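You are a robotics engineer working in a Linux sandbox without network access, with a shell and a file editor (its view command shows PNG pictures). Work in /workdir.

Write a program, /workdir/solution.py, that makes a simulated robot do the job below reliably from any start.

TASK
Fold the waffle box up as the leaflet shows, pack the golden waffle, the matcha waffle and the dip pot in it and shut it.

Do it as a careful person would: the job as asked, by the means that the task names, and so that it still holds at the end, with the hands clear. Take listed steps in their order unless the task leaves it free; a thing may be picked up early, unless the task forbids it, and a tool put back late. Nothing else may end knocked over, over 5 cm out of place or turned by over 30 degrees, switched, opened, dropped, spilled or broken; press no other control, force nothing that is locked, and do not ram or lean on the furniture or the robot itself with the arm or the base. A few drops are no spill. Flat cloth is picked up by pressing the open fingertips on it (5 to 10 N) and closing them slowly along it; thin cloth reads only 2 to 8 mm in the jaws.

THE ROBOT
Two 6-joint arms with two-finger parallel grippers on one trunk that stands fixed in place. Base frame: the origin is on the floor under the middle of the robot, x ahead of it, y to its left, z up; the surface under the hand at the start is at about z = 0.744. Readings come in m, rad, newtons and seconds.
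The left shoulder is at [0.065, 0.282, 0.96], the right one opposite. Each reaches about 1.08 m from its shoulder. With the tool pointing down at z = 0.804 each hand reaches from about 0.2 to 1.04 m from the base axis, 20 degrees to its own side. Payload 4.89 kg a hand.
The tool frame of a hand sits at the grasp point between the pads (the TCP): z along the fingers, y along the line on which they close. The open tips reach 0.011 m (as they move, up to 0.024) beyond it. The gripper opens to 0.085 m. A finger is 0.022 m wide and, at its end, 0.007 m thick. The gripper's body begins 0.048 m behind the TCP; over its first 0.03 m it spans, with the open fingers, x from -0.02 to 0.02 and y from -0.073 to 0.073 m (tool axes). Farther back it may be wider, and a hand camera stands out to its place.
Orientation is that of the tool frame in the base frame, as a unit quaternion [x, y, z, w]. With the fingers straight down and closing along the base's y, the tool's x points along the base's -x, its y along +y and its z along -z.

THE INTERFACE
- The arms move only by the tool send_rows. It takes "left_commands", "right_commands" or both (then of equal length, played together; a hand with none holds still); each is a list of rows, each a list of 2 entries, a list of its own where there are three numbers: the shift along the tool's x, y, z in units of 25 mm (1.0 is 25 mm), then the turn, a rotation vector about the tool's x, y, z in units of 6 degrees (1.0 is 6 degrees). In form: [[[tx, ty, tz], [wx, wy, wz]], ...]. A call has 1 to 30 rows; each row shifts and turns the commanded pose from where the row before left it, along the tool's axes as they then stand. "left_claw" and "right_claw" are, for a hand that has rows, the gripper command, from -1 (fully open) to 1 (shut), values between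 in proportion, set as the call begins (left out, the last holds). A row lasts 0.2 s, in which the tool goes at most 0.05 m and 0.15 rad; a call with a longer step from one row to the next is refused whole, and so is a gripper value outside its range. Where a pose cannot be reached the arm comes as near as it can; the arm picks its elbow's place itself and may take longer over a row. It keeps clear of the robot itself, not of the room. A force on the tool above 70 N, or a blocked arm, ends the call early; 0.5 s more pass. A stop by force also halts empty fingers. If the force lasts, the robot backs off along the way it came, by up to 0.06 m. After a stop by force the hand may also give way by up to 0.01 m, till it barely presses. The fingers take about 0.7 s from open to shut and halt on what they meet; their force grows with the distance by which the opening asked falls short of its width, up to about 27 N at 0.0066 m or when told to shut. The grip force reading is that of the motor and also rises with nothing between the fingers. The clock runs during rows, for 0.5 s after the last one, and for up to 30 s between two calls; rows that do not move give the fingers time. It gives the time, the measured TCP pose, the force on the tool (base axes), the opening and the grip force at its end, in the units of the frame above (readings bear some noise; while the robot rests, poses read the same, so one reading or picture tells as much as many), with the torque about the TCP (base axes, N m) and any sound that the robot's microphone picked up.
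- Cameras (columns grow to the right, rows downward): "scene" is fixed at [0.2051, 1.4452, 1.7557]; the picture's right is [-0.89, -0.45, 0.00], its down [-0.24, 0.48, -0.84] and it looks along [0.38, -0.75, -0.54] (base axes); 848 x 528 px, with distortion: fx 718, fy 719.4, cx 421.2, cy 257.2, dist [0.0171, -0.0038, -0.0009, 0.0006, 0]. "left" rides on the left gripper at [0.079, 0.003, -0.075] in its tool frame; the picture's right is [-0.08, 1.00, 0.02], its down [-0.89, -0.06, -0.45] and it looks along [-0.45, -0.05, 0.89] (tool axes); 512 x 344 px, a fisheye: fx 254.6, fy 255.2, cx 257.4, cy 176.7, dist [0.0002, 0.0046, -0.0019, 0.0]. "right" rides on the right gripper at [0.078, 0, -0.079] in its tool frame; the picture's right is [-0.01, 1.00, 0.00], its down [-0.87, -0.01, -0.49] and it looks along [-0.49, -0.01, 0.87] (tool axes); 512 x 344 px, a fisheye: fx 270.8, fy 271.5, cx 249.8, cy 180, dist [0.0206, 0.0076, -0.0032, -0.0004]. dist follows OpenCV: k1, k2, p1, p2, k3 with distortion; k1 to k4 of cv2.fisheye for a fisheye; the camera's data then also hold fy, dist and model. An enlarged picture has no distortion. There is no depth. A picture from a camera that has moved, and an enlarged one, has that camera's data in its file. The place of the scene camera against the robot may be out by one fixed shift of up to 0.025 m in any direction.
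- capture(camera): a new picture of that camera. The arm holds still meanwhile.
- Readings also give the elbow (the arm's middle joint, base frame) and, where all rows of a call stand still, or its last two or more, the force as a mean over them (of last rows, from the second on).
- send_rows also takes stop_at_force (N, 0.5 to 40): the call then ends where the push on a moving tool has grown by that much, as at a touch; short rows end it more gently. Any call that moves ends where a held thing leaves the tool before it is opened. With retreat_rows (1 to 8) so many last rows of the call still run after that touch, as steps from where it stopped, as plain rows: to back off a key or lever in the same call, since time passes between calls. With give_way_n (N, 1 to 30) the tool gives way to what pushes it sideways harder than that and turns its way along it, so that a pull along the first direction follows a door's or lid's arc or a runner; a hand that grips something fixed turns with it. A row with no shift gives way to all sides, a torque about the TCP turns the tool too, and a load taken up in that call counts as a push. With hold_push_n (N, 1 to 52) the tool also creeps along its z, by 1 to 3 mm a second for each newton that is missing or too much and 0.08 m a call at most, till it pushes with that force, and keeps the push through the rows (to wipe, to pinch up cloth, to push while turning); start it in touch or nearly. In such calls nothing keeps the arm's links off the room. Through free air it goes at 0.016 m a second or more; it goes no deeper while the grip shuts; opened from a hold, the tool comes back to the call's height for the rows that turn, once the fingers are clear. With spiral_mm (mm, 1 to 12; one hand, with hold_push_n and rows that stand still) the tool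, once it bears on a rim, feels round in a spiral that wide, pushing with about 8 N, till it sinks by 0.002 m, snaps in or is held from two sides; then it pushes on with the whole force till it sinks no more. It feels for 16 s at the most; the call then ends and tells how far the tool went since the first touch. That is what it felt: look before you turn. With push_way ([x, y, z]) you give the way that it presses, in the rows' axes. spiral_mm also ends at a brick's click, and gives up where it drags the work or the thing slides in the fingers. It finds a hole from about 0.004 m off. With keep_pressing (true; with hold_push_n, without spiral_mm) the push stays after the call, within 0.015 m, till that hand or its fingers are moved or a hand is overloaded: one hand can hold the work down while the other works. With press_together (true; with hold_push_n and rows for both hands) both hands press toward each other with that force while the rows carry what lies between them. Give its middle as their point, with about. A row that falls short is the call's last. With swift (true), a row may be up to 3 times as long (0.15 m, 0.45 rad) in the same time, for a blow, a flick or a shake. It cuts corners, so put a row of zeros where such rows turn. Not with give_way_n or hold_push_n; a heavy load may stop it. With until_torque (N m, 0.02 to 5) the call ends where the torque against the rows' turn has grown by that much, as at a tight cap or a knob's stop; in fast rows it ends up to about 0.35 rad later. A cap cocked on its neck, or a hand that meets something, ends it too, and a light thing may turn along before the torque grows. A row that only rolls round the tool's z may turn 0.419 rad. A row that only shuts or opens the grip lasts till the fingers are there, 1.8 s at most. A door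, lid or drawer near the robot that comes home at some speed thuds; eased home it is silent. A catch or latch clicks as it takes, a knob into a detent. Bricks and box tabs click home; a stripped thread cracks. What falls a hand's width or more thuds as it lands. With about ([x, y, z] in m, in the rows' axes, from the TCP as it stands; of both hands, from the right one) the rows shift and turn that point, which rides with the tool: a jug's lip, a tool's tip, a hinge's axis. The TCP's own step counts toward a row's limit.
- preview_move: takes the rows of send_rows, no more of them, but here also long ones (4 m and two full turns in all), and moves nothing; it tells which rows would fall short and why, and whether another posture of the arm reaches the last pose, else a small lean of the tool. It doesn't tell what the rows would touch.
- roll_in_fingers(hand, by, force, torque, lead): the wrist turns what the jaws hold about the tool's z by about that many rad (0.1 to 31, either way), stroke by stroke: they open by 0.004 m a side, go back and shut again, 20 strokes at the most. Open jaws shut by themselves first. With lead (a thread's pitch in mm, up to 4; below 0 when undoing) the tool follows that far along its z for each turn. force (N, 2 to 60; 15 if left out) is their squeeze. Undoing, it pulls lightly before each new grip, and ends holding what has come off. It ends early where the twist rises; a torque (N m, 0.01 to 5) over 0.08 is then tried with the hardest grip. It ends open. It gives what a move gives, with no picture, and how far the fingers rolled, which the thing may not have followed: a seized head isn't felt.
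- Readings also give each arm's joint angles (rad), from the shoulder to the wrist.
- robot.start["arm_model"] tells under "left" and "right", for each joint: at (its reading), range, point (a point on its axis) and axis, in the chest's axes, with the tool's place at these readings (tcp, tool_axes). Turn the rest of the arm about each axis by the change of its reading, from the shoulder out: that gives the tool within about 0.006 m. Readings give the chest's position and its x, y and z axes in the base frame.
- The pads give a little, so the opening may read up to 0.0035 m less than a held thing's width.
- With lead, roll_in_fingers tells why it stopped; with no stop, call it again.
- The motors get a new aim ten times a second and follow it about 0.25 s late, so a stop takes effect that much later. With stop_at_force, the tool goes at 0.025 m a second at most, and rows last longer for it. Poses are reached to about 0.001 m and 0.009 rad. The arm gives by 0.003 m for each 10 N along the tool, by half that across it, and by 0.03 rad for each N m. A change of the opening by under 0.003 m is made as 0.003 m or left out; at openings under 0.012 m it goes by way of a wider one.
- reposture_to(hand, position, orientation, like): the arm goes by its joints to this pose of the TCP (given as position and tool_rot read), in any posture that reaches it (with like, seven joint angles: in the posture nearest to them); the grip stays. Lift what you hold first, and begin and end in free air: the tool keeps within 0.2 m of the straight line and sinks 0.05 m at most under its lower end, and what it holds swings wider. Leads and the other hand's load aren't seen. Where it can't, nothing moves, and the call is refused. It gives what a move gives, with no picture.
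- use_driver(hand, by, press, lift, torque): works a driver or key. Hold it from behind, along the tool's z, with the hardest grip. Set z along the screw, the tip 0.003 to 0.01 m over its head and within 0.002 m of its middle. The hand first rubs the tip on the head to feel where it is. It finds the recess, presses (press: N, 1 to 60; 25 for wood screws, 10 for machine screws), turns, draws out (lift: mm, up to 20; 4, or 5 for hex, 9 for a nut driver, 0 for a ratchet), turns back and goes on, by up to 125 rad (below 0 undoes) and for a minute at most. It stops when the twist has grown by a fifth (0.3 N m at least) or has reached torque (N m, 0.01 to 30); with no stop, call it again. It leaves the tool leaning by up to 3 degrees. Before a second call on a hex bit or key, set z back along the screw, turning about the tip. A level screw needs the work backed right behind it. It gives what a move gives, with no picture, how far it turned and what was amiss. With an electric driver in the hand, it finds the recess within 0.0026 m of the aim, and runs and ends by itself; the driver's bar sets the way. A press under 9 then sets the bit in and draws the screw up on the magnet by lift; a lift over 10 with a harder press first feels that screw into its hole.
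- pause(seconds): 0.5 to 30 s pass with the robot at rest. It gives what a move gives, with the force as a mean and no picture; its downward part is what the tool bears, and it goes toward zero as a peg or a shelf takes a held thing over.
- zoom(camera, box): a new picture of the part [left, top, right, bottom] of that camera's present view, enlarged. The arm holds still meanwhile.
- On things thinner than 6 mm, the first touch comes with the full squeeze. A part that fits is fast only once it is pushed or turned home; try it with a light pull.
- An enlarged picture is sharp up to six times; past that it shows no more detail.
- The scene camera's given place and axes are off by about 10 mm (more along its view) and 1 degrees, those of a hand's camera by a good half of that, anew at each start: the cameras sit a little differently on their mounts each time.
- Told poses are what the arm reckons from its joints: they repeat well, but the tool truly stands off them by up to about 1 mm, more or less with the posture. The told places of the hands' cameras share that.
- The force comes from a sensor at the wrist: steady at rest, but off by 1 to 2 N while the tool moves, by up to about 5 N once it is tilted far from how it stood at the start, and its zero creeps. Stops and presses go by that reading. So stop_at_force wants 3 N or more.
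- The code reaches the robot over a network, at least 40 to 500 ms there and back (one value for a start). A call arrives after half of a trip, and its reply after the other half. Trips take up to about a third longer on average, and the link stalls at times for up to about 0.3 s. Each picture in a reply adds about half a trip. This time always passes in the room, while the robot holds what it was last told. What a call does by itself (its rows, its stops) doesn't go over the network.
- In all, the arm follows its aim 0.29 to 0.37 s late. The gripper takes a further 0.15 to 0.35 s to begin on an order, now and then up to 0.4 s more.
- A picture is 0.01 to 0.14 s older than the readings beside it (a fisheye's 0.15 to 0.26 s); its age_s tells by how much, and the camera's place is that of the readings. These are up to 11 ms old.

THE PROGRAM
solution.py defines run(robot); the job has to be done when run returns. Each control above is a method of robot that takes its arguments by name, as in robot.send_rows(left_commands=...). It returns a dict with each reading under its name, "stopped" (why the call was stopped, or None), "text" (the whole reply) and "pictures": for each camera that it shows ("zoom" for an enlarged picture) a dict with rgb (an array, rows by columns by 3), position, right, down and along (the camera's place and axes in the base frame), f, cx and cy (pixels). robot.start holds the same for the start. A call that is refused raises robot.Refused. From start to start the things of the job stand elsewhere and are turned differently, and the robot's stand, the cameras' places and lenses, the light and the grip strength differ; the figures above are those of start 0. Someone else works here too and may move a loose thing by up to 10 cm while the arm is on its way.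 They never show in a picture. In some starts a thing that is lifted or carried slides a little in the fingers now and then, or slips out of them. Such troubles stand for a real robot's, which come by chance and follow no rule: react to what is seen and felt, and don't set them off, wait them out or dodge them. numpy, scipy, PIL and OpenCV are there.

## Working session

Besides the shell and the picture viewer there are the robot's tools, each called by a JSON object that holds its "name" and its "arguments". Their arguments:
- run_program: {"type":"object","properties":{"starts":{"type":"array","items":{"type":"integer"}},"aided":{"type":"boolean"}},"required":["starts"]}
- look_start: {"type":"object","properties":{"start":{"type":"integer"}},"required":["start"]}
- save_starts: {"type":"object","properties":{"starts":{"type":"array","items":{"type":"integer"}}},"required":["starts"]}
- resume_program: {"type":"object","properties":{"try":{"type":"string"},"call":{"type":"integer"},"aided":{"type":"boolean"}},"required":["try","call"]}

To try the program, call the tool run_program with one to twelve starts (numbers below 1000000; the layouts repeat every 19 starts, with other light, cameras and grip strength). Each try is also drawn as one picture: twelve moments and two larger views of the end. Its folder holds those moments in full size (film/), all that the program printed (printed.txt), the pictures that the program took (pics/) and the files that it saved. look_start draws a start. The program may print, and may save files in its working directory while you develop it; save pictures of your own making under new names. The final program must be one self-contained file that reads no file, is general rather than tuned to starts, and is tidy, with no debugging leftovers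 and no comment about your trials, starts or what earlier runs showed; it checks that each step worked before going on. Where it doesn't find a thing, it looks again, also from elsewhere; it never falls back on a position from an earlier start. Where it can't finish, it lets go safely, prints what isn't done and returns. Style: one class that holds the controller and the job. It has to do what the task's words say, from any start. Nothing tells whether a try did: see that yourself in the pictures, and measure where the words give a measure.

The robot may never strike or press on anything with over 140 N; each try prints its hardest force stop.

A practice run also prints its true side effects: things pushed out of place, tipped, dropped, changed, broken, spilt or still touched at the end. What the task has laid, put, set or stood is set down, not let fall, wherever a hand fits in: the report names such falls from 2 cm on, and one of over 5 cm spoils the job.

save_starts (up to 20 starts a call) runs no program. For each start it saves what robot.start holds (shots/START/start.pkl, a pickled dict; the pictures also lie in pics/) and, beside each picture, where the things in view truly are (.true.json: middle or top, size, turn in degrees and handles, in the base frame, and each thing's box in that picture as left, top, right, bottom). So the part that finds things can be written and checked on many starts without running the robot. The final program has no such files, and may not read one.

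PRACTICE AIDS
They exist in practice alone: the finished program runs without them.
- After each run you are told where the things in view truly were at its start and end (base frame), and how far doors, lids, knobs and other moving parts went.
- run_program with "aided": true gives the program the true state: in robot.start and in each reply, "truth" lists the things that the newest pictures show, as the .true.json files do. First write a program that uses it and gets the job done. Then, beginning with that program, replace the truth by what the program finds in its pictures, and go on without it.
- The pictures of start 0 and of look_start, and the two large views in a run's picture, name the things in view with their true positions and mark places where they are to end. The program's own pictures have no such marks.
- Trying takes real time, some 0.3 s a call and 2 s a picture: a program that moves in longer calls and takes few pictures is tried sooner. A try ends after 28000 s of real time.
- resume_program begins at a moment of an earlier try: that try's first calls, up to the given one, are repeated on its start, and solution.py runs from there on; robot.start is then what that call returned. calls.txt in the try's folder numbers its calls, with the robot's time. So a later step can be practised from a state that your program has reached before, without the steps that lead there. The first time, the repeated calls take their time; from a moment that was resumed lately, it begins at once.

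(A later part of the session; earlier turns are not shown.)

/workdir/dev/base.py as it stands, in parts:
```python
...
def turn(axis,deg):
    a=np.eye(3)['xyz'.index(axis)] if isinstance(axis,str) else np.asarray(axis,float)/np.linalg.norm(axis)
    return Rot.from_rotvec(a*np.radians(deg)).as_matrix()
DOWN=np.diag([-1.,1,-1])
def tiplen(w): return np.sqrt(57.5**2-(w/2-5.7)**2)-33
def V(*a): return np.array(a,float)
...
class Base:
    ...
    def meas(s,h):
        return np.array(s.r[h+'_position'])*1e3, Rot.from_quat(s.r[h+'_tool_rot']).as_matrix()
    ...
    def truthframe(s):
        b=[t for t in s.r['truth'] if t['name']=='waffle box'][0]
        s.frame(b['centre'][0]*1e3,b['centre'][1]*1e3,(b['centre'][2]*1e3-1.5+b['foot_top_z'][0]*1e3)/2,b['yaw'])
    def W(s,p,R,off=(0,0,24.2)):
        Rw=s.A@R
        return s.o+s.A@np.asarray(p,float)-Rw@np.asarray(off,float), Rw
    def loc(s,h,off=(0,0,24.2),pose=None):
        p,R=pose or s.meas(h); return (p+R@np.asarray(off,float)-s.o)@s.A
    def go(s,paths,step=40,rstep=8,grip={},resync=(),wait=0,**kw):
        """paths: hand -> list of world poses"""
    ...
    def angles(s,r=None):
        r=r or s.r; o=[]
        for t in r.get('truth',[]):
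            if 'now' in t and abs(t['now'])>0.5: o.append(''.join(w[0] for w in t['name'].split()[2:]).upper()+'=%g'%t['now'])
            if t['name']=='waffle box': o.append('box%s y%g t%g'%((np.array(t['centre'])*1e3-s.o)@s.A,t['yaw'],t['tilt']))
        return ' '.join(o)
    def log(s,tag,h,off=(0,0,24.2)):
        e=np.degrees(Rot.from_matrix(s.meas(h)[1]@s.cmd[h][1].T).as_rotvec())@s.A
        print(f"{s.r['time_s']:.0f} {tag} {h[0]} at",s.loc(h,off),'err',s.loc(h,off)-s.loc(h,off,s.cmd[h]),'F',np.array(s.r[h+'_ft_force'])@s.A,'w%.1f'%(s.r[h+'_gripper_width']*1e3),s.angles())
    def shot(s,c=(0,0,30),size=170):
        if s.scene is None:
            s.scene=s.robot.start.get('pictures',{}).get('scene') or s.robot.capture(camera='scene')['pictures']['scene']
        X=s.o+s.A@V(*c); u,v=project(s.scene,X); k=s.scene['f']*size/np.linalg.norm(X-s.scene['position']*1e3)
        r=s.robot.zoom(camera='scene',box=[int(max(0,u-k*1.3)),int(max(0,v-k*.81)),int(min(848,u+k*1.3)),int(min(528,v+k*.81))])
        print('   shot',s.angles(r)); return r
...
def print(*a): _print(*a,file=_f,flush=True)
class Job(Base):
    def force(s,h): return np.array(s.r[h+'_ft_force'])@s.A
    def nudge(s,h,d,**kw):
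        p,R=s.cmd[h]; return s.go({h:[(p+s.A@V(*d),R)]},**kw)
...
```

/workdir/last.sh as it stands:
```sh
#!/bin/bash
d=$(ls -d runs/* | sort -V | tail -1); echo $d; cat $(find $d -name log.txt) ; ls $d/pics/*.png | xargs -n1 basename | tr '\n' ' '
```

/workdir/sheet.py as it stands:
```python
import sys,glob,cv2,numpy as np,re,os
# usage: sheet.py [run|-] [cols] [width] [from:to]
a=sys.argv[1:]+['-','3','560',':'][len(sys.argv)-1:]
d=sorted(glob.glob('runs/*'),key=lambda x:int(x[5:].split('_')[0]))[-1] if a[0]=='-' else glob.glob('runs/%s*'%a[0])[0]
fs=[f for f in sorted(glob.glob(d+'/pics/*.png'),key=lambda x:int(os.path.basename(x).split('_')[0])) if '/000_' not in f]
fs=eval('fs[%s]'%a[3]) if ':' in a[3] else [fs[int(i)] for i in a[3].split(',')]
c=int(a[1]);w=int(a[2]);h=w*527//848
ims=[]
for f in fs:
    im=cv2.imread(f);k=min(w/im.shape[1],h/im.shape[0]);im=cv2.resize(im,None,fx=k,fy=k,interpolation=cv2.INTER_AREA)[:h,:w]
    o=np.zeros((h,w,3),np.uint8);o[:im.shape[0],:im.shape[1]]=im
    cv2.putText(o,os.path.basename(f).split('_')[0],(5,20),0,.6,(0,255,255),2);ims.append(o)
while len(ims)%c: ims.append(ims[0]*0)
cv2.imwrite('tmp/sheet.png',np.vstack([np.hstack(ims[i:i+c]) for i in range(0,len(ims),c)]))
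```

```bash
cd /workdir && ./last.sh && python3 sheet.py - 2 700
```

```text
runs/012_start9
167 edge r at [  -0.  -186.8   -0.1] err [-0.  -3.1 -0.3] F [-1.4 -7.8 -0.1] w40.8 box[0.  0.  1.2] y20 t0 LBE=85.6 RBE=85.2 LS=78.4 RS=79.1 LFE=85.7 RFE=85.5
169 a10 r at [   0.2 -184.3   19.1] err [ 0.2 -2.5 -0.1] F [-0.4 -5.8  0.5] w40.3 box[0.3 0.9 1.2] y20 t0 IW=4.5 WT=5 LBE=85.6 RBE=85.2 FW=5.7 LS=78.4 RS=79.1 LFE=85.7 RFE=85.5
172 a25 r at [  -0.1 -173.6   46. ] err [-0.1  0.  -0.1] F [-0.4 -0.5  0.1] w40.0 box[0.3 0.9 1.2] y20 t0 LBE=85.6 RBE=85.2 LS=78.4 RS=79.1 LFE=85.7 RFE=85.5
175 a50 r at [  -0.  -145.5   83.3] err [-0.   0.1 -0. ] F [ 0.1 -0.7  0. ] w40.0 box[0.3 0.9 1.2] y20 t0 LBE=85.6 RBE=85.2 LS=78.4 RS=79.1 LFE=85.7 RFE=85.5
177 a75 r at [  -0.  -104.9  104.9] err [-0.  -0.4 -0.4] F [-0.3 -0.4  0.2] w40.0 box[0.3 0.9 1.2] y20 t0 LBE=85.6 RBE=85.2 LS=78.4 RS=79.1 LFE=85.7 RFE=85.5
180 a92 r at [  0.1 -73.1 108.3] err [ 0.1 -0.2 -0.9] F [ 0.1 -0.9  0.3] w40.0 box[0.3 0.9 1.2] y20 t0 LBE=85.6 RBE=85.2 LS=78.4 RS=79.1 LFE=85.7 RFE=85.5
   shot box[0.3 0.9 1.2] y20 t0 LBE=85.6 RBE=85.2 LS=78.4 RS=79.1 LFE=85.7 RFE=85.5
182 rel r at [   0.3 -140.1   71.5] err [ 0.3 -0.3 -0.6] F [-0.4  0.3  0.4] w40.0 box[0.3 0.9 1.2] y20 t0 LBE=85.6 RBE=85.2 LS=78.4 RS=79.1 LFE=85.7 RFE=85.5
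184 behind r at [   0.3 -214.8   72.3] err [0.3 0.2 0.3] F [0.3 0.1 0.4] w54.1 box[0.3 0.9 1.2] y20 t0 LBE=85.6 RBE=85.2 LS=78.4 RS=79.1 LFE=85.7 RFE=85.5
186 up r at [  -0.2 -111.8   96.8] err [-0.2  0.2 -0.8] F [ 0.4  0.1 -0.1] w54.1 box[0.3 0.9 1.2] y20 t0 LBE=85.6 RBE=85.2 LS=78.4 RS=79.1 LFE=85.7 RFE=85.5
188 th30 r at [  0.3 -89.6  92. ] err [ 0.3  0.4 -0.7] F [ 0.9 -0.7  0.7] w54.1 box[0.3 0.9 1.2] y20 t0 LBE=85.6 RBE=85.2 LFE=85.7 RFE=85.5 LS=78.4 RS=79.1
190 th60 r at [ -0.2 -72.8  77.6] err [-0.2  0.4 -0.4] F [ 0.2 -0.4  1.2] w54.1 box[0.3 0.9 1.2] y20 t0 LBE=85.6 RBE=85.2 LFE=85.7 RFE=85.5 LS=78.4 RS=79.1
   shot box[0.3 0.9 1.2] y20 t0 LBE=85.6 RBE=85.2 LFE=85.7 RFE=85.5 LS=78.4 RS=79.1
191 th90 r at [  0.4 -62.   56.7] err [ 0.4  0.3 -0.4] F [-0.4 -0.2  0.2] w54.1 box[0.3 0.9 1.2] y20 t0 LBE=85.6 RBE=85.2 LFE=85.7 RFE=85.5 LS=78.4 RS=79.1
193 th110 r at [  0.2 -59.7  41.9] err [ 0.2  0.3 -0.5] F [-0.4 -0.1  0.4] w54.1 box[0.3 0.9 1.2] y20 t0 LBE=85.6 RBE=85.2 LFE=85.7 RFE=85.5 LS=78.4 RS=79.1
   shot box[0.3 0.9 1.2] y20 t0 LBE=85.6 RBE=85.2 LFE=85.7 RFE=85.5 LS=78.4 RS=79.1
195 th130 r at [ -0.1 -66.2  29.1] err [-0.1 -0.3 -0. ] F [0.8 0.4 0.6] w54.1 box[0.3 0.9 1.2] y20 t0 LFE=85.7 LBE=85.6 RBE=85.2 RFE=85.5 LS=78.4 RS=79.1
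   shot box[0.3 0.9 1.2] y20 t0 LFE=85.7 LBE=85.6 RBE=85.2 RFE=85.5 LS=78.4 RS=79.1
080_zoom.png 090_scene.png 091_zoom.png 098_zoom.png 101_zoom.png 103_zoom.png 
```

View /workdir/tmp/sheet.png

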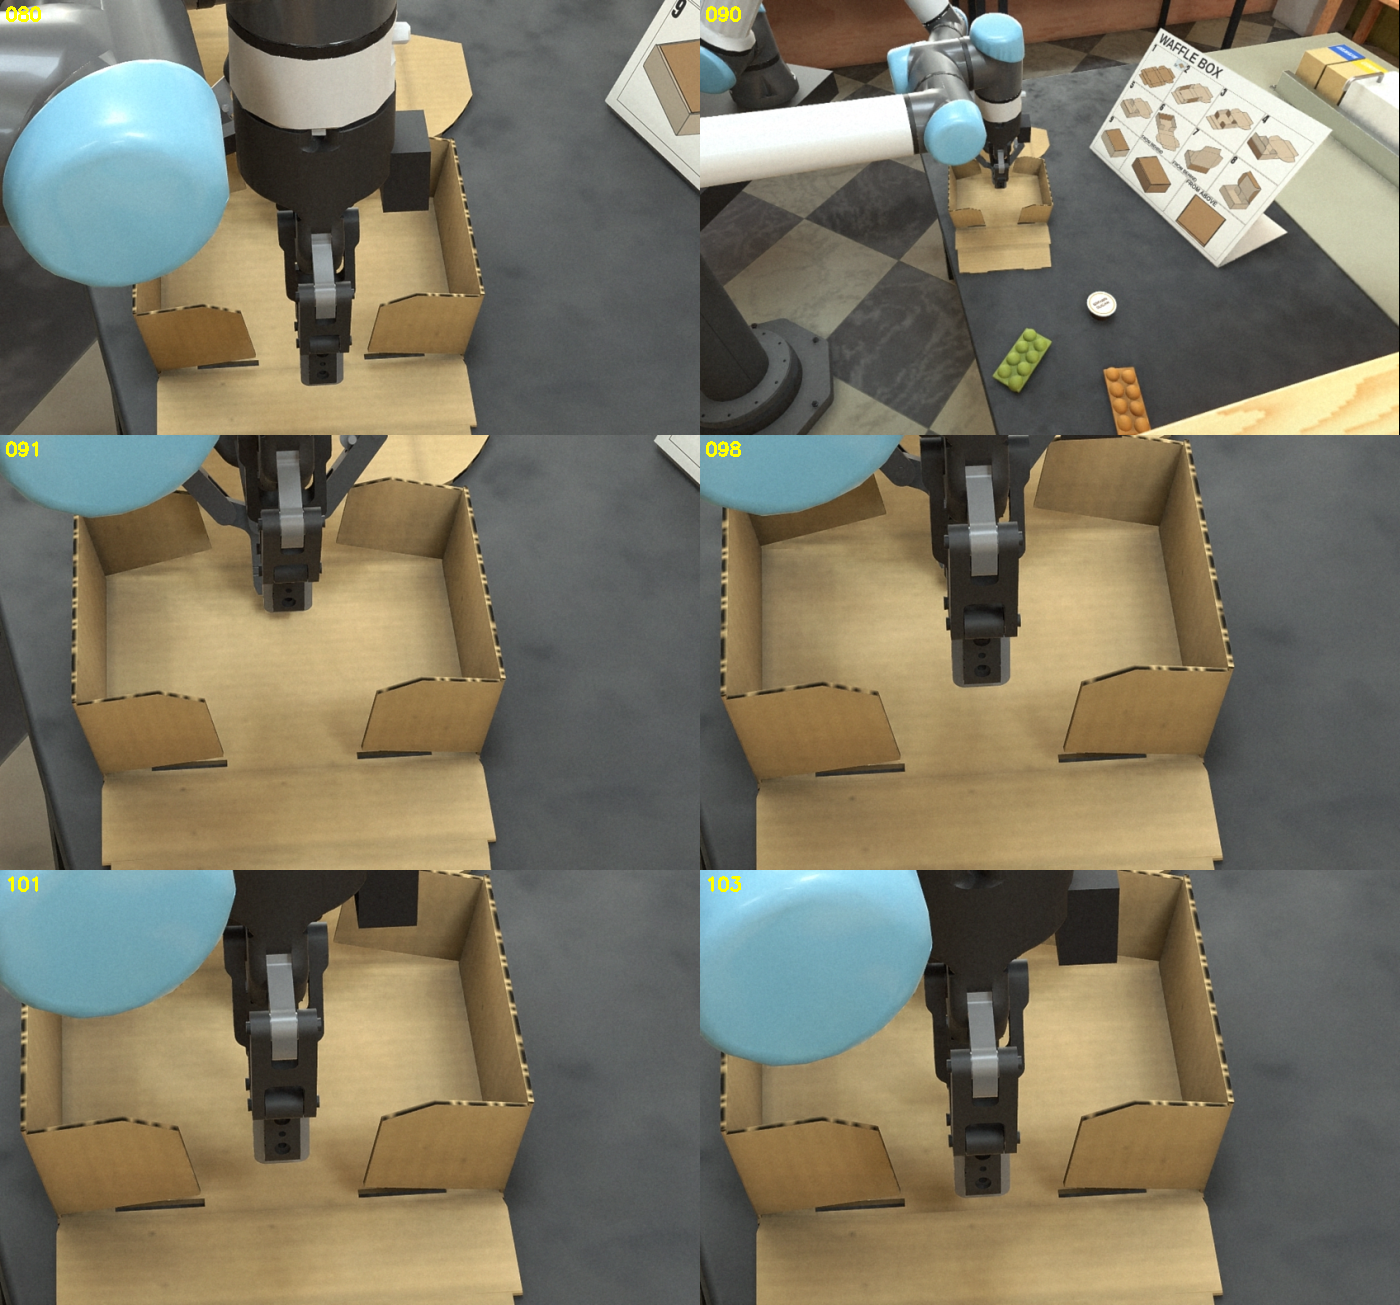

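```bash
cd /workdir && cat > dev/e2.py <<'E'
L,R='left','right'
RF=turn('z',-90)@DOWN; RFR=turn('z',90)@DOWN
d=lambda x:V(0,-np.cos(np.radians(x)),np.sin(np.radians(x)))
def chain(a,th,r,b=None):
    b=th/2 if b is None else b
    return V(0,-76.5,1.5)+53.1*d(a)+6.7*d(a+b)+r*d(a+th)+1.5*d(a+th-90)
def front(s,h):
    def A(p,tilt,w=45): return s.W(p,turn('x',tilt)@DOWN,(0,-w/2,tiplen(w)))
    off=(0,-22.5,tiplen(45))
    s.go({h:[A((0,-193,70),8),A((0,-193,10),8)]},grip={h:45})
    s.go({h:[A((0,-193,0.2),8),A((0,-184.5,0.2),8)]},step=4,wait=2); s.log('edge',h,off)
    s.go({h:[A(chain(a,t,51.4)+V(0,2,-dz),8) for a,t,dz in [(1,5,0),(2,15,0),(4,28,0),(10,42,0)]]},wait=1); s.log('c1',h,off)
    s.go({h:[A(chain(a,t,51.4)+V(0,0,-dz),8) for a,t,dz in [(18,50,2),(28,54,7)]]+[A(chain(a,t,42),8) for a,t in [(38,58),(46,64),(50,75)]]},wait=1); s.log('c2',h,off)
    s.shot((0,-90,40),130)
    s.go({h:[A((0,-150,65),15),A((0,-200,50),35),A((0,-200,22),50)]},wait=1); s.log('rel',h,off)
    s.go({h:[A((0,-160,28),50),A((0,-125,32),50)]},step=15,wait=1); s.log('b1',h,off)
    s.shot((0,-90,40),130)
    s.go({h:[A((0,-100,37),50),A((0,-78,42),50)]},step=10,wait=1); s.log('b2',h,off)
    s.go({h:[A((0,-78,42),t) for t in (42,34,26,18,10,5,0)]},wait=1); s.log('b3',h,off)
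    s.shot((0,-70,40),110)
    for z,w in ((32,33),(23,21),(18,12)):
        s.go({h:[A((0,-78,z),0,w)]},grip={h:w},wait=4); s.log('p%d'%w,h,(0,-w/2,tiplen(w)))
    s.shot((0,-70,40),110)
    s.go({h:[A((0,-78,18),0,9.7)]},grip={h:0},wait=4); s.log('pinch',h)
    s.go({h:[A((0,-78,18),0,9.7)]},grip={h:25},wait=4); s.log('open',h)
    s.nudge(h,(0,0,90)); s.log('up',h)
    s.shot((0,-70,40),110)
def run(robot):
    s=Job(robot); s.truthframe()
    s.cmd[R]=s.W((0,-160,100),DOWN); s.cmd[R]=(s.meas(R)[0],s.cmd[R][1])
    front(s,R)
E
cat dev/base.py dev/e2.py > solution.py
```

```text
(no output)
```

{"name": "resume_program", "arguments": {"try": "011_start9", "call": 60, "aided": true}}

```text
start 9: the program ran to its end; ended at 193 s after 20 calls; force stops 0; side effects: waffle box is still touched; picture: runs/013_start9/film.png
truly, at the start (base frame, m): waffle box middle [0.703, 0.255, 0.742], turned 20.0 degrees; golden waffle middle [1.013, -0.119, 0.751], turned -70.0 degrees; waffle box inside top [0.703, 0.257, 0.744], turned 20.0 degrees; matcha waffle middle [0.846, -0.094, 0.751], turned 73.0 degrees; dip pot middle [0.951, 0.035, 0.752], turned 44.0 degrees; waffle box left lid wing middle [0.532, 0.41, 0.742], turned to 0.0 degrees (shut 90.0, open 0.0); waffle box left back ear middle [0.557, 0.311, 0.742], turned to 0.0 degrees (shut 90.0, open 0.0); waffle box lid middle [0.634, 0.444, 0.742], turned to 0.0 degrees (shut 90.0, open 0.0); waffle box back wall middle [0.667, 0.352, 0.742], turned to -0.0 degrees (shut 90.0, open 0.0); waffle box left side middle [0.592, 0.215, 0.742], turned to -0.0 degrees (shut 90.0, open 0.0); waffle box lid flap middle [0.601, 0.532, 0.742], turned to 0.0 degrees (shut 90.0, open 0.0);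 waffle box right lid wing middle [0.733, 0.484, 0.742], turned to 0.0 degrees (shut 90.0, open 0.0); waffle box right back ear middle [0.778, 0.392, 0.742], turned to 0.0 degrees (shut 90.0, open 0.0); waffle box right side middle [0.814, 0.296, 0.742], turned to -0.0 degrees (shut 90.0, open 0.0); waffle box left front ear middle [0.628, 0.118, 0.742], turned to -0.0 degrees (shut 90.0, open 0.0); waffle box front wall middle [0.739, 0.158, 0.742], turned to -0.0 degrees (shut 90.0, open 0.0)
truly, at the end (base frame, m): waffle box middle [0.702, 0.254, 0.742], turned 20.0 degrees; golden waffle middle [1.013, -0.119, 0.751], turned -70.0 degrees; waffle box inside top [0.702, 0.256, 0.744], turned 20.0 degrees; matcha waffle middle [0.846, -0.094, 0.751], turned 73.0 degrees; dip pot middle [0.951, 0.035, 0.752], turned 44.0 degrees; waffle box back wall middle [0.666, 0.351, 0.742], turned to 0.0 degrees (shut 90.0, open 0.0); waffle box left back ear middle [0.612, 0.302, 0.774], turned to 85.6 degrees (shut 90.0, open 0.0); waffle box right back ear middle [0.74, 0.349, 0.774], turned to 85.2 degrees (shut 90.0, open 0.0); waffle box left side middle [0.611, 0.221, 0.768], turned to 78.4 degrees (shut 90.0, open 0.0); waffle box right side middle [0.793, 0.288, 0.768], turned to 79.1 degrees (shut 90.0, open 0.0); waffle box left front ear middle [0.664, 0.16, 0.774], turned to 85.7 degrees (shut 90.0, open 0.0); waffle box right front ear middle [0.792, 0.207, 0.774], turned to 85.5 degrees (shut 90.0, open 0.0); waffle box front wall middle [0.738, 0.157, 0.742], turned to -0.0 degrees (shut 90.0, open 0.0); waffle box wall top middle [0.748, 0.129, 0.742], turned to -0.0 degrees (shut 90.0, open 0.0); waffle box lid middle [0.633, 0.443, 0.742], turned to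 -0.0 degrees (shut 90.0, open 0.0); waffle box inner wall middle [0.758, 0.102, 0.742], turned to -0.0 degrees (shut 90.0, open 0.0)
truly, parts that move: waffle box left lid wing turns from 90 (shut) to 0 (open) degrees: 0 at the start, 0 to 0 on the way, 0 at the end; waffle box left back ear turns from 90 (shut) to 0 (open) degrees: 0 at the start, 0 to 85.6 on the way, 85.6 at the end; waffle box lid turns from 90 (shut) to 0 (open) degrees: 0 at the start, 0 to 0 on the way, -0 at the end; waffle box back wall turns from 90 (shut) to 0 (open) degrees: -0 at the start, -0 to -0 on the way, 0 at the end; waffle box left side turns from 90 (shut) to 0 (open) degrees: -0 at the start, -0 to 78.4 on the way, 78.4 at the end; waffle box lid flap turns from 90 (shut) to 0 (open) degrees: 0 at the start, 0 to 0 on the way, 0 at the end; waffle box right lid wing turns from 90 (shut) to 0 (open) degrees: 0 at the start, 0 to 0 on the way, 0 at the end; waffle box right back ear turns from 90 (shut) to 0 (open) degrees: 0 at the start, 0 to 85.2 on the way, 85.2 at the end
```

```bash
cd /workdir && ./last.sh && python3 sheet.py - 3 560 2:
```

```text
runs/013_start9
167 edge r at [   0.4 -185.3    1.8] err [ 0.4 -0.8  1.6] F [-1.2 -2.5  3.5] w45.1 box[0.  0.  1.2] y20 t0 LBE=85.6 RBE=85.2 LS=78.4 RS=79.1 LFE=85.7 RFE=85.5
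169 c1 r at [   0.3 -165.9   53.5] err [ 0.3 -0.5 -0.3] F [-0.  -0.3  0.1] w44.8 box[0.  0.  1.2] y20 t0 LBE=85.6 RBE=85.2 LFE=85.7 RFE=85.5 LS=78.4 RS=79.1
171 c2 r at [  0.2 -88.4  83.9] err [ 0.2 -0.3 -0.3] F [ 0.1 -0.4  0.1] w44.8 box[0.  0.  1.2] y20 t0 LBE=85.6 RBE=85.2 LFE=85.7 RFE=85.5 LS=78.4 RS=79.1
   shot box[0.  0.  1.2] y20 t0 LBE=85.6 RBE=85.2 LFE=85.7 RFE=85.5 LS=78.4 RS=79.1
174 rel r at [  -0.1 -199.9   21.8] err [-0.1  0.1 -0.2] F [-2.   0.4  1.1] w44.8 box[0.  0.  1.2] y20 t0 LBE=85.6 RBE=85.2 LS=78.4 RS=79.1 LFE=85.7 RFE=85.5
176 b1 r at [   0.2 -125.8   31.9] err [ 0.2 -0.8 -0.1] F [-2.1  0.2  0.4] w44.8 box[0.  0.  1.2] y20 t0 LBE=85.6 RBE=85.2 LFE=85.7 RFE=85.5 LS=78.4 RS=79.1
   shot box[0.  0.  1.2] y20 t0 LBE=85.6 RBE=85.2 LFE=85.7 RFE=85.5 LS=78.4 RS=79.1
178 b2 r at [  0.4 -79.   42.2] err [ 0.4 -1.   0.2] F [-1.8 -0.2  0.6] w44.8 box[0.  0.  1.2] y20 t0 LBE=85.6 RBE=85.2 LFE=85.7 RFE=85.5 LS=78.4 RS=79.1
181 b3 r at [  0.2 -79.1  42.1] err [ 0.2 -1.1  0.1] F [-0.  -0.3  0.4] w44.8 box[0.  0.  1.2] y20 t0 LBE=85.6 RBE=85.2 LFE=85.7 RFE=85.5 LS=78.4 RS=79.1
   shot box[0.  0.  1.2] y20 t0 LBE=85.6 RBE=85.2 LFE=85.7 RFE=85.5 LS=78.4 RS=79.1
183 p33 r at [  0.1 -78.8  31.5] err [ 0.1 -0.8 -0.5] F [ 0.8 -0.2  0.5] w32.8 box[0.  0.  1.2] y20 t0 LBE=85.6 RBE=85.2 LFE=85.7 RFE=85.5 LS=78.4 RS=79.1
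185 p21 r at [  0.  -79.4  23. ] err [ 0.  -1.4 -0. ] F [ 1.1 -0.3  0.1] w20.8 box[0.  0.  1.2] y20 t0 LFE=85.7 RFE=85.5 LBE=85.6 RBE=85.2 LS=78.4 RS=79.1
187 p12 r at [ -0.1 -78.7  18. ] err [-0.1 -0.7 -0. ] F [0.  0.1 0. ] w12.0 box[0.  0.  1.2] y20 t0 LFE=85.7 RFE=85.5 LBE=85.6 RBE=85.2 LS=78.4 RS=79.1
   shot box[0.  0.  1.2] y20 t0 LFE=85.7 RFE=85.5 LBE=85.6 RBE=85.2 LS=78.4 RS=79.1
189 pinch r at [  0.3 -74.   18.1] err [ 0.3 -0.9 -0.2] F [0.9 0.2 0.5] w0.0 box[0.  0.  1.2] y20 t0 LFE=85.7 RFE=85.5 LBE=85.6 RBE=85.2 LS=78.4 RS=79.1
191 open r at [  0.  -74.2  18.4] err [ 0.  -1.1  0.1] F [0.6 0.2 0.4] w24.8 box[0.  0.  1.2] y20 t0 LFE=85.7 RFE=85.5 LBE=85.6 RBE=85.2 LS=78.4 RS=79.1
192 up r at [ -0.3 -74.7 107.6] err [-0.3 -1.5 -0.7] F [-0.6 -0.4  0.3] w24.8 box[0.  0.  1.2] y20 t0 LBE=85.6 RBE=85.2 LS=78.4 RS=79.1 LFE=85.7 RFE=85.5
   shot box[0.  0.  1.2] y20 t0 LBE=85.6 RBE=85.2 LS=78.4 RS=79.1 LFE=85.7 RFE=85.5
081_zoom.png 086_scene.png 087_zoom.png 090_zoom.png 094_zoom.png 098_zoom.png 103_zoom.png 
```

View /workdir/tmp/sheet.png

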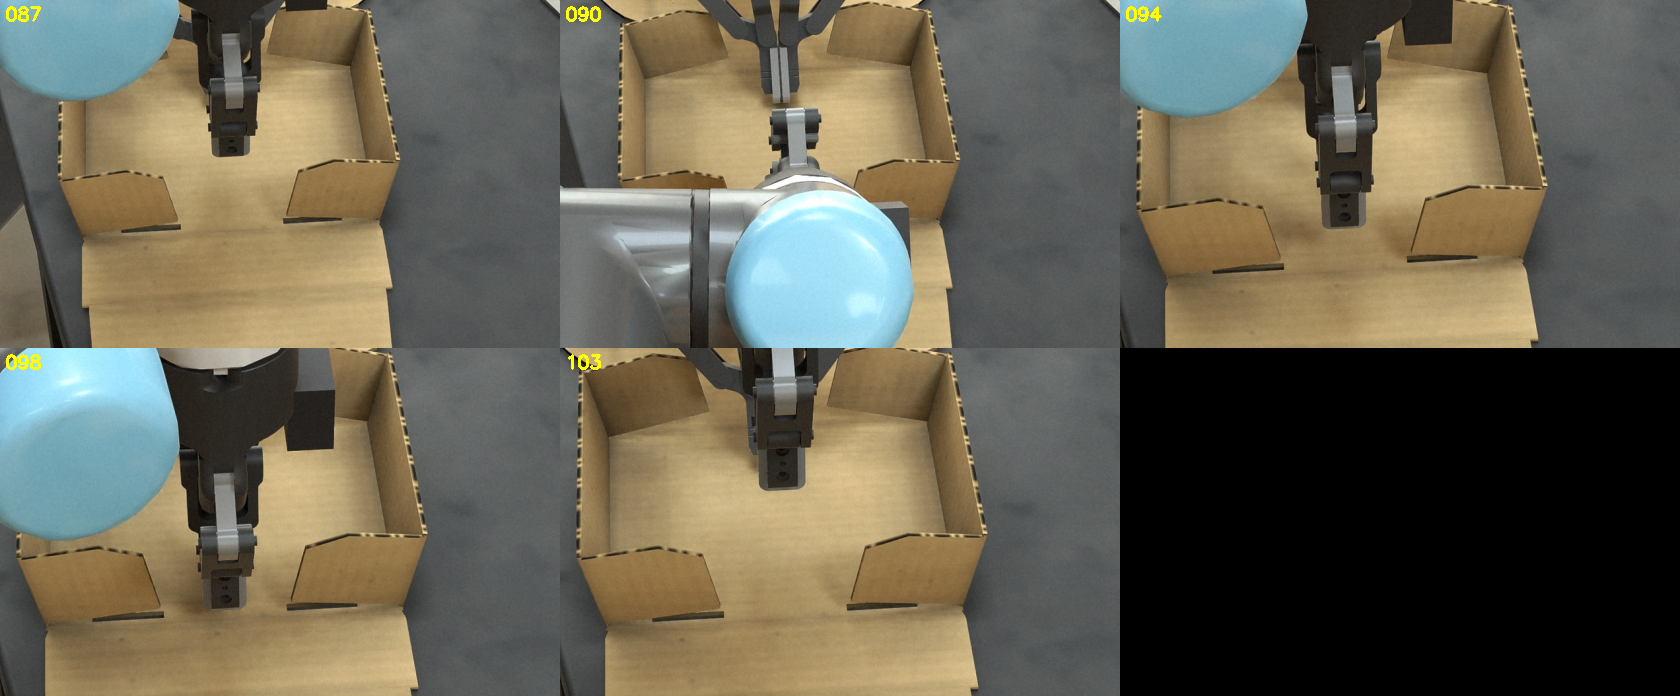

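```bash
cd /workdir && cat >> dev/base.py <<'E'
    def engage(s,h,E,u,R,w,push=3.5):
        """pad against the edge point E (z=0) whose outward direction is u; returns felt - nominal"""
        off=(0,np.sign(u@R[:,1])*w/2,tiplen(w)); Z=V(0,0,1)
        s.go({h:[s.W(E+u*6+Z*70,R,off),s.W(E+u*6+Z*8,R,off)]},grip={h:w})
        s.go({h:[s.W(E+u*6-Z*2.5,R,off)]},step=4,wait=2); s.log('table',h,off)
        z=s.loc(h,off)[2]
        s.go({h:[s.W(E+u*4+Z*(z-1),R,off),s.W(E-u*push+Z*(z-1),R,off)]},step=3,wait=2); s.log('edge',h,off)
        return u*((s.loc(h,off)-E)@u)+Z*(z-.7)
E
python3 - <<'E'
s=open('/workdir/dev/e2.py').read()
a=s.index("    s.go({h:[A((0,-193,70)"); b=s.index("    s.go({h:[A(chain(a,t,51.4)+V(0,2")
s=s[:a]+"    e=s.engage(h,V(0,-187.7,0),V(0,-1,0),turn('x',6)@DOWN,45); print(e)\n"+s[b:]
s=s.replace("V(0,2,-dz),8)","V(0,2.5,-dz)+e,6)").replace("V(0,0,-dz),8)","V(0,0,-dz),6)")
s=s.replace("s.log('c1',h,off)\n","s.log('c1',h,off)\n    if s.force(h)[1]>-1.2: return\n")
open('/workdir/dev/e2.py','w').write(s)
E
cat dev/base.py dev/e2.py > solution.py
```

```text
(no output)
```

{"name": "resume_program", "arguments": {"try": "011_start9", "call": 60, "aided": true}}

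```text
start 9: the program ran to its end; ended at 194 s after 21 calls; force stops 0; side effects: waffle box is still touched; picture: runs/014_start9/film.png
truly, at the start (base frame, m): waffle box middle [0.703, 0.255, 0.742], turned 20.0 degrees; golden waffle middle [1.013, -0.119, 0.751], turned -70.0 degrees; waffle box inside top [0.703, 0.257, 0.744], turned 20.0 degrees; matcha waffle middle [0.846, -0.094, 0.751], turned 73.0 degrees; dip pot middle [0.951, 0.035, 0.752], turned 44.0 degrees; waffle box left lid wing middle [0.532, 0.41, 0.742], turned to 0.0 degrees (shut 90.0, open 0.0); waffle box left back ear middle [0.557, 0.311, 0.742], turned to 0.0 degrees (shut 90.0, open 0.0); waffle box lid middle [0.634, 0.444, 0.742], turned to 0.0 degrees (shut 90.0, open 0.0); waffle box back wall middle [0.667, 0.352, 0.742], turned to -0.0 degrees (shut 90.0, open 0.0); waffle box left side middle [0.592, 0.215, 0.742], turned to -0.0 degrees (shut 90.0, open 0.0); waffle box lid flap middle [0.601, 0.532, 0.742], turned to 0.0 degrees (shut 90.0, open 0.0); waffle box right lid wing middle [0.733, 0.484, 0.742], turned to 0.0 degrees (shut 90.0, open 0.0); waffle box right back ear middle [0.778, 0.392, 0.742], turned to 0.0 degrees (shut 90.0, open 0.0); waffle box right side middle [0.814, 0.296, 0.742], turned to -0.0 degrees (shut 90.0, open 0.0); waffle box left front ear middle [0.628, 0.118, 0.742], turned to -0.0 degrees (shut 90.0, open 0.0); waffle box front wall middle [0.739, 0.158, 0.742], turned to -0.0 degrees (shut 90.0, open 0.0)
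truly, at the end (base frame, m): waffle box middle [0.702, 0.255, 0.742], turned 20.0 degrees; golden waffle middle [1.013, -0.119, 0.751], turned -70.0 degrees; waffle box inside top [0.701, 0.256, 0.744], turned 20.0 degrees; matcha waffle middle [0.846, -0.094, 0.751], turned 73.0 degrees; dip pot middle [0.951, 0.035, 0.752], turned 44.0 degrees; waffle box back wall middle [0.666, 0.351, 0.742], turned to 0.0 degrees (shut 90.0, open 0.0); waffle box left back ear middle [0.612, 0.302, 0.774], turned to 85.6 degrees (shut 90.0, open 0.0); waffle box right back ear middle [0.739, 0.349, 0.774], turned to 85.2 degrees (shut 90.0, open 0.0); waffle box left side middle [0.611, 0.221, 0.768], turned to 78.4 degrees (shut 90.0, open 0.0); waffle box right side middle [0.793, 0.288, 0.768], turned to 79.1 degrees (shut 90.0, open 0.0); waffle box left front ear middle [0.664, 0.16, 0.774], turned to 85.7 degrees (shut 90.0, open 0.0); waffle box right front ear middle [0.792, 0.207, 0.774], turned to 85.5 degrees (shut 90.0, open 0.0); waffle box front wall middle [0.738, 0.158, 0.742], turned to 0.1 degrees (shut 90.0, open 0.0); waffle box wall top middle [0.748, 0.13, 0.743], turned to 5.6 degrees (shut 90.0, open 0.0); waffle box lid middle [0.633, 0.443, 0.742], turned to -0.0 degrees (shut 90.0, open 0.0); waffle box inner wall middle [0.758, 0.102, 0.745], turned to -1.6 degrees (shut 90.0, open 0.0)
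truly, parts that move: waffle box left lid wing turns from 90 (shut) to 0 (open) degrees: 0 at the start, 0 to 0 on the way, 0 at the end; waffle box left back ear turns from 90 (shut) to 0 (open) degrees: 0 at the start, 0 to 85.6 on the way, 85.6 at the end; waffle box lid turns from 90 (shut) to 0 (open) degrees: 0 at the start, 0 to 0 on the way, -0 at the end; waffle box back wall turns from 90 (shut) to 0 (open) degrees: -0 at the start, -0 to -0 on the way, 0 at the end; waffle box left side turns from 90 (shut) to 0 (open) degrees: -0 at the start, -0 to 78.4 on the way, 78.4 at the end; waffle box lid flap turns from 90 (shut) to 0 (open) degrees: 0 at the start, 0 to 0 on the way, 0 at the end; waffle box right lid wing turns from 90 (shut) to 0 (open) degrees: 0 at the start, 0 to 0 on the way, 0 at the end; waffle box right back ear turns from 90 (shut) to 0 (open) degrees: 0 at the start, 0 to 85.2 on the way, 85.2 at the end
```

```bash
cd /workdir && ./last.sh | sed 's/[LR]BE=[0-9.]* *//g' && python3 sheet.py - 3 560 2:
```

```text
runs/014_start9
166 table r at [  -0.1 -194.1   -0.8] err [-0.1 -0.4  1.7] F [-1.4  0.3  4.8] w44.8 box[0.  0.  1.2] y20 t0 LS=78.4 RS=79.1 LFE=85.7 RFE=85.5
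168 edge r at [   0.5 -187.1   -0.8] err [ 0.5 -2.9  1. ] F [-1.4 -5.7  3.1] w45.6 box[0.  0.  1.2] y20 t0 LS=78.4 RS=79.1 LFE=85.7 RFE=85.5
[-0.   0.6 -1.5]
170 c1 r at [   0.5 -167.2   52.6] err [ 0.5 -3.   0.3] F [ 2.5 -6.3  1.9] w45.6 box[0.  0.  1.2] y20 t0 IW=14.9 WT=20.6 FW=12.8 LFE=85.7 RFE=85.5 LS=78.4 RS=79.1
172 c2 r at [  0.4 -88.1  83.3] err [ 0.4 -0.  -0.8] F [-0.1 -1.   1.1] w44.8 box[0.3 0.9 1.2] y20 t0 LFE=85.7 RFE=85.5 LS=78.4 RS=79.1 WT=5.5 IW=-1.6
   shot box[0.3 0.9 1.2] y20 t0 LFE=85.7 RFE=85.5 LS=78.4 RS=79.1 WT=5.5 IW=-1.6
175 rel r at [   0.1 -200.4   21.7] err [ 0.1 -0.4 -0.3] F [-1.5  0.1  0.7] w44.8 box[0.3 0.9 1.2] y20 t0 IW=-1.6 WT=5.5 LS=78.4 RS=79.1 LFE=85.7 RFE=85.5
177 b1 r at [  -0.5 -125.1   32.1] err [-0.5 -0.1  0.1] F [-1.9 -0.2  0.5] w44.8 box[0.3 0.9 1.2] y20 t0 WT=5.5 IW=-1.6 LFE=85.7 RFE=85.5 LS=78.4 RS=79.1
   shot box[0.3 0.9 1.2] y20 t0 WT=5.5 IW=-1.6 LFE=85.7 RFE=85.5 LS=78.4 RS=79.1
180 b2 r at [  0.3 -78.4  42. ] err [ 0.3 -0.4 -0. ] F [-1.5 -0.5  0.3] w44.8 box[0.3 0.9 1.2] y20 t0 LFE=85.7 RFE=85.5 WT=5.6 IW=-1.6 LS=78.4 RS=79.1
182 b3 r at [  0.  -78.6  41.8] err [ 0.  -0.6 -0.2] F [ 0.2 -0.3  0.2] w44.8 box[0.3 0.9 1.2] y20 t0 LFE=85.7 RFE=85.5 WT=5.6 LS=78.4 RS=79.1 IW=-1.6
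   shot box[0.3 0.9 1.2] y20 t0 LFE=85.7 RFE=85.5 WT=5.6 LS=78.4 RS=79.1 IW=-1.6
184 p33 r at [ -0.1 -78.4  32.1] err [-0.1 -0.4  0.1] F [ 0.  -0.2 -0.1] w32.8 box[0.3 0.9 1.2] y20 t0 LFE=85.7 RFE=85.5 WT=5.6 LS=78.4 RS=79.1 IW=-1.6
186 p21 r at [  0.2 -78.7  22.9] err [ 0.2 -0.7 -0.1] F [ 0.4  0.1 -0.2] w20.8 box[0.3 0.9 1.2] y20 t0 LFE=85.7 RFE=85.5 WT=5.6 IW=-1.6 LS=78.4 RS=79.1
188 p12 r at [  0.2 -78.3  17.7] err [ 0.2 -0.3 -0.3] F [0.5 0.3 0.6] w12.0 box[0.3 0.9 1.2] y20 t0 LFE=85.7 RFE=85.5 WT=5.6 IW=-1.6 LS=78.4 RS=79.1
   shot box[0.3 0.9 1.2] y20 t0 LFE=85.7 RFE=85.5 WT=5.6 IW=-1.6 LS=78.4 RS=79.1
190 pinch r at [  0.4 -73.6  18. ] err [ 0.4 -0.5 -0.3] F [ 0.3 -0.   0.6] w0.0 box[0.3 0.9 1.2] y20 t0 LFE=85.7 RFE=85.5 WT=5.6 IW=-1.6 LS=78.4 RS=79.1
193 open r at [  0.1 -73.7  17.7] err [ 0.1 -0.6 -0.6] F [-0.  -0.1  0.7] w24.8 box[0.3 0.9 1.2] y20 t0 LFE=85.7 RFE=85.5 WT=5.6 IW=-1.6 LS=78.4 RS=79.1
194 up r at [ -0.4 -73.8 108.1] err [-0.4 -0.6 -0.2] F [ 0.2 -0.3 -0.4] w24.8 box[0.3 0.9 1.2] y20 t0 LS=78.4 RS=79.1 LFE=85.7 RFE=85.5 WT=5.6 IW=-1.6
   shot box[0.3 0.9 1.2] y20 t0 LS=78.4 RS=79.1 LFE=85.7 RFE=85.5 WT=5.6 IW=-1.6
081_zoom.png 088_scene.png 089_zoom.png 092_zoom.png 096_zoom.png 100_zoom.png 105_zoom.png 
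```

```bash
cd /workdir && python3 - <<'E'
s=open('/workdir/dev/e2.py').read()
a=s.index("    s.go({h:[A(chain(a,t,51.4)+V(0,2"); b=s.index("    s.shot((0,-90,40),130)")
s=s[:a]+"""    s.go({h:[A(V(0,y,z)+e,t) for y,z,t in [(-184,6,14),(-183,12,24),(-181,19,36),(-178,25,48),(-172,29,55),(-160,32,55)]]},wait=1); s.log('c1',h,off)
    s.go({h:[A(chain(a,t,35),55) for a,t in [(25,30),(38,50),(46,64),(50,75)]]},wait=1); s.log('c2',h,off)
    if 'FW' not in s.angles(): return
"""+s[b:]
s=s.replace("[A((0,-150,65),15),A((0,-200,50),35),A((0,-200,22),50)]","[A((0,-130,55),55),A((0,-165,45),55),A((0,-215,65),55),A((0,-215,20),50)]")
open('/workdir/dev/e2.py','w').write(s)
E
cat dev/base.py dev/e2.py > solution.py
```

```text
(no output)
```

{"name": "resume_program", "arguments": {"try": "011_start9", "call": 60, "aided": true}}

```text
start 9: the program ran to its end; ended at 201 s after 21 calls; force stops 1, the hardest at 150 N; side effects: waffle box is still touched; picture: runs/015_start9/film.png
truly, at the start (base frame, m): waffle box middle [0.703, 0.255, 0.742], turned 20.0 degrees; golden waffle middle [1.013, -0.119, 0.751], turned -70.0 degrees; waffle box inside top [0.703, 0.257, 0.744], turned 20.0 degrees; matcha waffle middle [0.846, -0.094, 0.751], turned 73.0 degrees; dip pot middle [0.951, 0.035, 0.752], turned 44.0 degrees; waffle box left lid wing middle [0.532, 0.41, 0.742], turned to 0.0 degrees (shut 90.0, open 0.0); waffle box left back ear middle [0.557, 0.311, 0.742], turned to 0.0 degrees (shut 90.0, open 0.0); waffle box lid middle [0.634, 0.444, 0.742], turned to 0.0 degrees (shut 90.0, open 0.0); waffle box back wall middle [0.667, 0.352, 0.742], turned to -0.0 degrees (shut 90.0, open 0.0); waffle box left side middle [0.592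, 0.215, 0.742], turned to -0.0 degrees (shut 90.0, open 0.0); waffle box lid flap middle [0.601, 0.532, 0.742], turned to 0.0 degrees (shut 90.0, open 0.0); waffle box right lid wing middle [0.733, 0.484, 0.742], turned to 0.0 degrees (shut 90.0, open 0.0); waffle box right back ear middle [0.778, 0.392, 0.742], turned to 0.0 degrees (shut 90.0, open 0.0); waffle box right side middle [0.814, 0.296, 0.742], turned to -0.0 degrees (shut 90.0, open 0.0); waffle box left front ear middle [0.628, 0.118, 0.742], turned to -0.0 degrees (shut 90.0, open 0.0); waffle box front wall middle [0.739, 0.158, 0.742], turned to -0.0 degrees (shut 90.0, open 0.0)
truly, at the end (base frame, m): waffle box middle [0.699, 0.256, 0.742], turned 20.0 degrees; golden waffle middle [1.013, -0.119, 0.751], turned -70.0 degrees; waffle box inside top [0.699, 0.258, 0.744], turned 20.0 degrees; matcha waffle middle [0.846, -0.094, 0.751], turned 73.0 degrees; dip pot middle [0.951, 0.035, 0.752], turned 44.0 degrees; waffle box inner wall middle [0.736, 0.155, 0.815], turned to 41.2 degrees (shut 90.0, open 0.0); waffle box back wall middle [0.664, 0.353, 0.742], turned to 0.0 degrees (shut 90.0, open 0.0); waffle box wall top middle [0.737, 0.151, 0.787], turned to 8.9 degrees (shut 90.0, open 0.0); waffle box right back ear middle [0.738, 0.351, 0.774], turned to 84.9 degrees (shut 90.0, open 0.0); waffle box left back ear middle [0.609, 0.304, 0.774], turned to 85.3 degrees (shut 90.0, open 0.0); waffle box front wall middle [0.731, 0.168, 0.763], turned to 51.2 degrees (shut 90.0, open 0.0); waffle box right front ear middle [0.789, 0.208, 0.774], turned to 85.4 degrees (shut 90.0, open 0.0); waffle box left front ear middle [0.661, 0.162, 0.774], turned to 85.6 degrees (shut 90.0, open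 0.0); waffle box right side middle [0.791, 0.289, 0.768], turned to 78.2 degrees (shut 90.0, open 0.0); waffle box left side middle [0.608, 0.223, 0.768], turned to 77.7 degrees (shut 90.0, open 0.0); waffle box lid middle [0.631, 0.445, 0.742], turned to -0.0 degrees (shut 90.0, open 0.0)
truly, parts that move: waffle box left lid wing turns from 90 (shut) to 0 (open) degrees: 0 at the start, 0 to 0 on the way, 0 at the end; waffle box left back ear turns from 90 (shut) to 0 (open) degrees: 0 at the start, 0 to 85.6 on the way, 85.3 at the end; waffle box lid turns from 90 (shut) to 0 (open) degrees: 0 at the start, 0 to 0 on the way, -0 at the end; waffle box back wall turns from 90 (shut) to 0 (open) degrees: -0 at the start, -0 to -0 on the way, 0 at the end; waffle box left side turns from 90 (shut) to 0 (open) degrees: -0 at the start, -0 to 78.4 on the way, 77.7 at the end; waffle box lid flap turns from 90 (shut) to 0 (open) degrees: 0 at the start, 0 to 0 on the way, 0 at the end; waffle box right lid wing turns from 90 (shut) to 0 (open) degrees: 0 at the start, 0 to 0 on the way, 0 at the end; waffle box right back ear turns from 90 (shut) to 0 (open) degrees: 0 at the start, 0 to 85.2 on the way, 84.9 at the end
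```

```bash
cd /workdir && ./last.sh | sed 's/[LR]BE=[0-9.]* *//g' && python3 sheet.py - 3 560 2:
```

```text
runs/015_start9
166 table r at [  -0.3 -194.2   -0.8] err [-0.3 -0.5  1.7] F [0.1 0.3 3.9] w44.8 box[0.  0.  1.2] y20 t0 LS=78.4 RS=79.1 LFE=85.7 RFE=85.5
168 edge r at [   0.6 -187.2   -1.1] err [ 0.6 -3.   0.7] F [-1.2 -5.3  3. ] w45.6 box[0.  0.  1.2] y20 t0 LS=78.4 RS=79.1 LFE=85.7 RFE=85.5
[-0.   0.5 -1.5]
171 c1 r at [  -0.6 -160.4   29.8] err [-0.6 -0.9 -0.8] F [-2.6 -2.7 -0.1] w45.1 box[0.3 0.9 1.2] y20 t0 IW=18.3 WT=9.6 FW=9.9 LS=78.4 RS=79.1 LFE=85.7 RFE=85.5
173 c2 r at [  0.2 -93.1  80. ] err [ 0.2 -1.1  1.6] F [-0.4 -2.8  2.7] w45.1 box[0.3 0.9 1.2] y20 t0 IW=19.2 WT=11 FW=69.5 LFE=85.7 RFE=85.5 LS=78.4 RS=79.1
   shot box[0.3 0.9 1.2] y20 t0 IW=18.9 WT=10.7 FW=70 LFE=85.7 RFE=85.5 LS=78.4 RS=79.1
176 rel r at [   0.2 -214.9   19.2] err [ 0.2  0.1 -0.8] F [-1.7  0.3  0.5] w44.8 box[0.3 0.9 1.2] y20 t0 IW=10.5 WT=3.6 LS=78.4 RS=79.1 FW=32.6 LFE=85.7 RFE=85.5
178 b1 r at [  -0.  -125.5   31.8] err [-0.  -0.5 -0.2] F [-0.9 -2.4  1.8] w44.8 box[0.3 0.9 1.2] y20 t0 WT=6.6 IW=20.5 FW=72 LFE=85.7 RFE=85.5 LS=78.4 RS=79.1
   shot box[0.3 0.9 1.2] y20 t0 WT=6.6 IW=20.5 FW=72 LFE=85.7 RFE=85.5 LS=78.4 RS=79.1
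181 b2 r at [  0.3 -79.2  41.9] err [ 0.3 -1.2 -0.1] F [-0.4 -3.2  2. ] w46.1 box[0.3 0.9 1.2] y20 t0 WT=12 IW=25.4 FW=94 LFE=111 RFE=112.6 LS=78.1 RS=78.6
184 b3 r at [  0.7 -78.8  46.2] err [ 0.7 -0.8  4.2] F [-0.  -3.6  7.8] w48.0 box[0.3 0.9 1.2] y20 t0 IW=40.2 WT=23.4 FW=94.2 LFE=112.7 RFE=114.4 LS=77.8 RS=78.3
   shot box[0.3 0.9 1.2] y20 t0 IW=40.2 WT=23.4 FW=94.2 LFE=112.7 RFE=114.4 LS=77.8 RS=78.3
186 p33 r at [  0.7 -80.3  41.6] err [ 0.7 -2.3  9.6] F [-1.6 -5.9 16. ] w41.6 box[0.3 0.9 1.2] y20 t0 IW=65.6 WT=4.9 FW=89.6 LFE=89.5 RFE=89.5 LS=77.7 RS=78.2
187 p21 r at [  0.7 -79.1  40.6] err [ 0.7 -1.1 17.6] F [-4.5 -3.5 31.9] w41.3 box[0.3 0.9 1.2] y20 t0 IW=69.5 WT=6.2 FW=84.6 LFE=88.2 RFE=88.2 LS=77.7 RS=78.2
189 p12 r at [  0.9 -80.5  39.1] err [ 0.9 -2.5 21.1] F [-8.2 -8.4 36.9] w41.3 box[0.3 0.9 1.2] y20 t0 IW=71.5 WT=11.1 FW=78.1 LFE=86.4 RFE=86.5 LS=77.7 RS=78.2
   shot box[0.3 0.9 1.2] y20 t0 IW=71.5 WT=11.1 FW=78 LFE=86.4 RFE=86.5 LS=77.7 RS=78.2
191 pinch r at [  0.9 -75.7  39.4] err [ 0.9 -2.5 21.1] F [-9.9 -8.8 37.4] w41.3 box[0.3 0.9 1.2] y20 t0 IW=72 WT=11.7 FW=77 LFE=86.1 RFE=86.2 LS=77.7 RS=78.2
199 open r at [  1.  -75.7  39.5] err [ 1.  -2.6 21.2] F [-1.  -1.3  1.1] w41.3 box[0.3 0.9 1.2] y20 t0 IW=72.1 WT=11.5 FW=77.1 LFE=86.1 RFE=86.2 LS=77.7 RS=78.2
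   >> ['stops so far: 1, the hardest at 150 N', 'stopped in row 3 (left hand): the force on the tool passed its limit at 150 N (the readings are from after the stop); the commanded pose is now the me']
201 up r at [  1.8 -74.1  83.6] err [0. 0. 0.] F [ 0.7 -0.9  0.7] w26.4 box[-2.1  2.9  1.2] y20 t0 IW=41.3 WT=8.9 FW=51.4 RFE=85.4 LFE=85.6 RS=78.2 LS=77.7
   shot box[-2.1  2.9  1.2] y20 t0 IW=41.3 WT=8.9 FW=51.4 RFE=85.4 LFE=85.6 RS=78.2 LS=77.7
081_zoom.png 088_scene.png 089_zoom.png 092_zoom.png 096_zoom.png 100_zoom.png 105_zoom.png 
```

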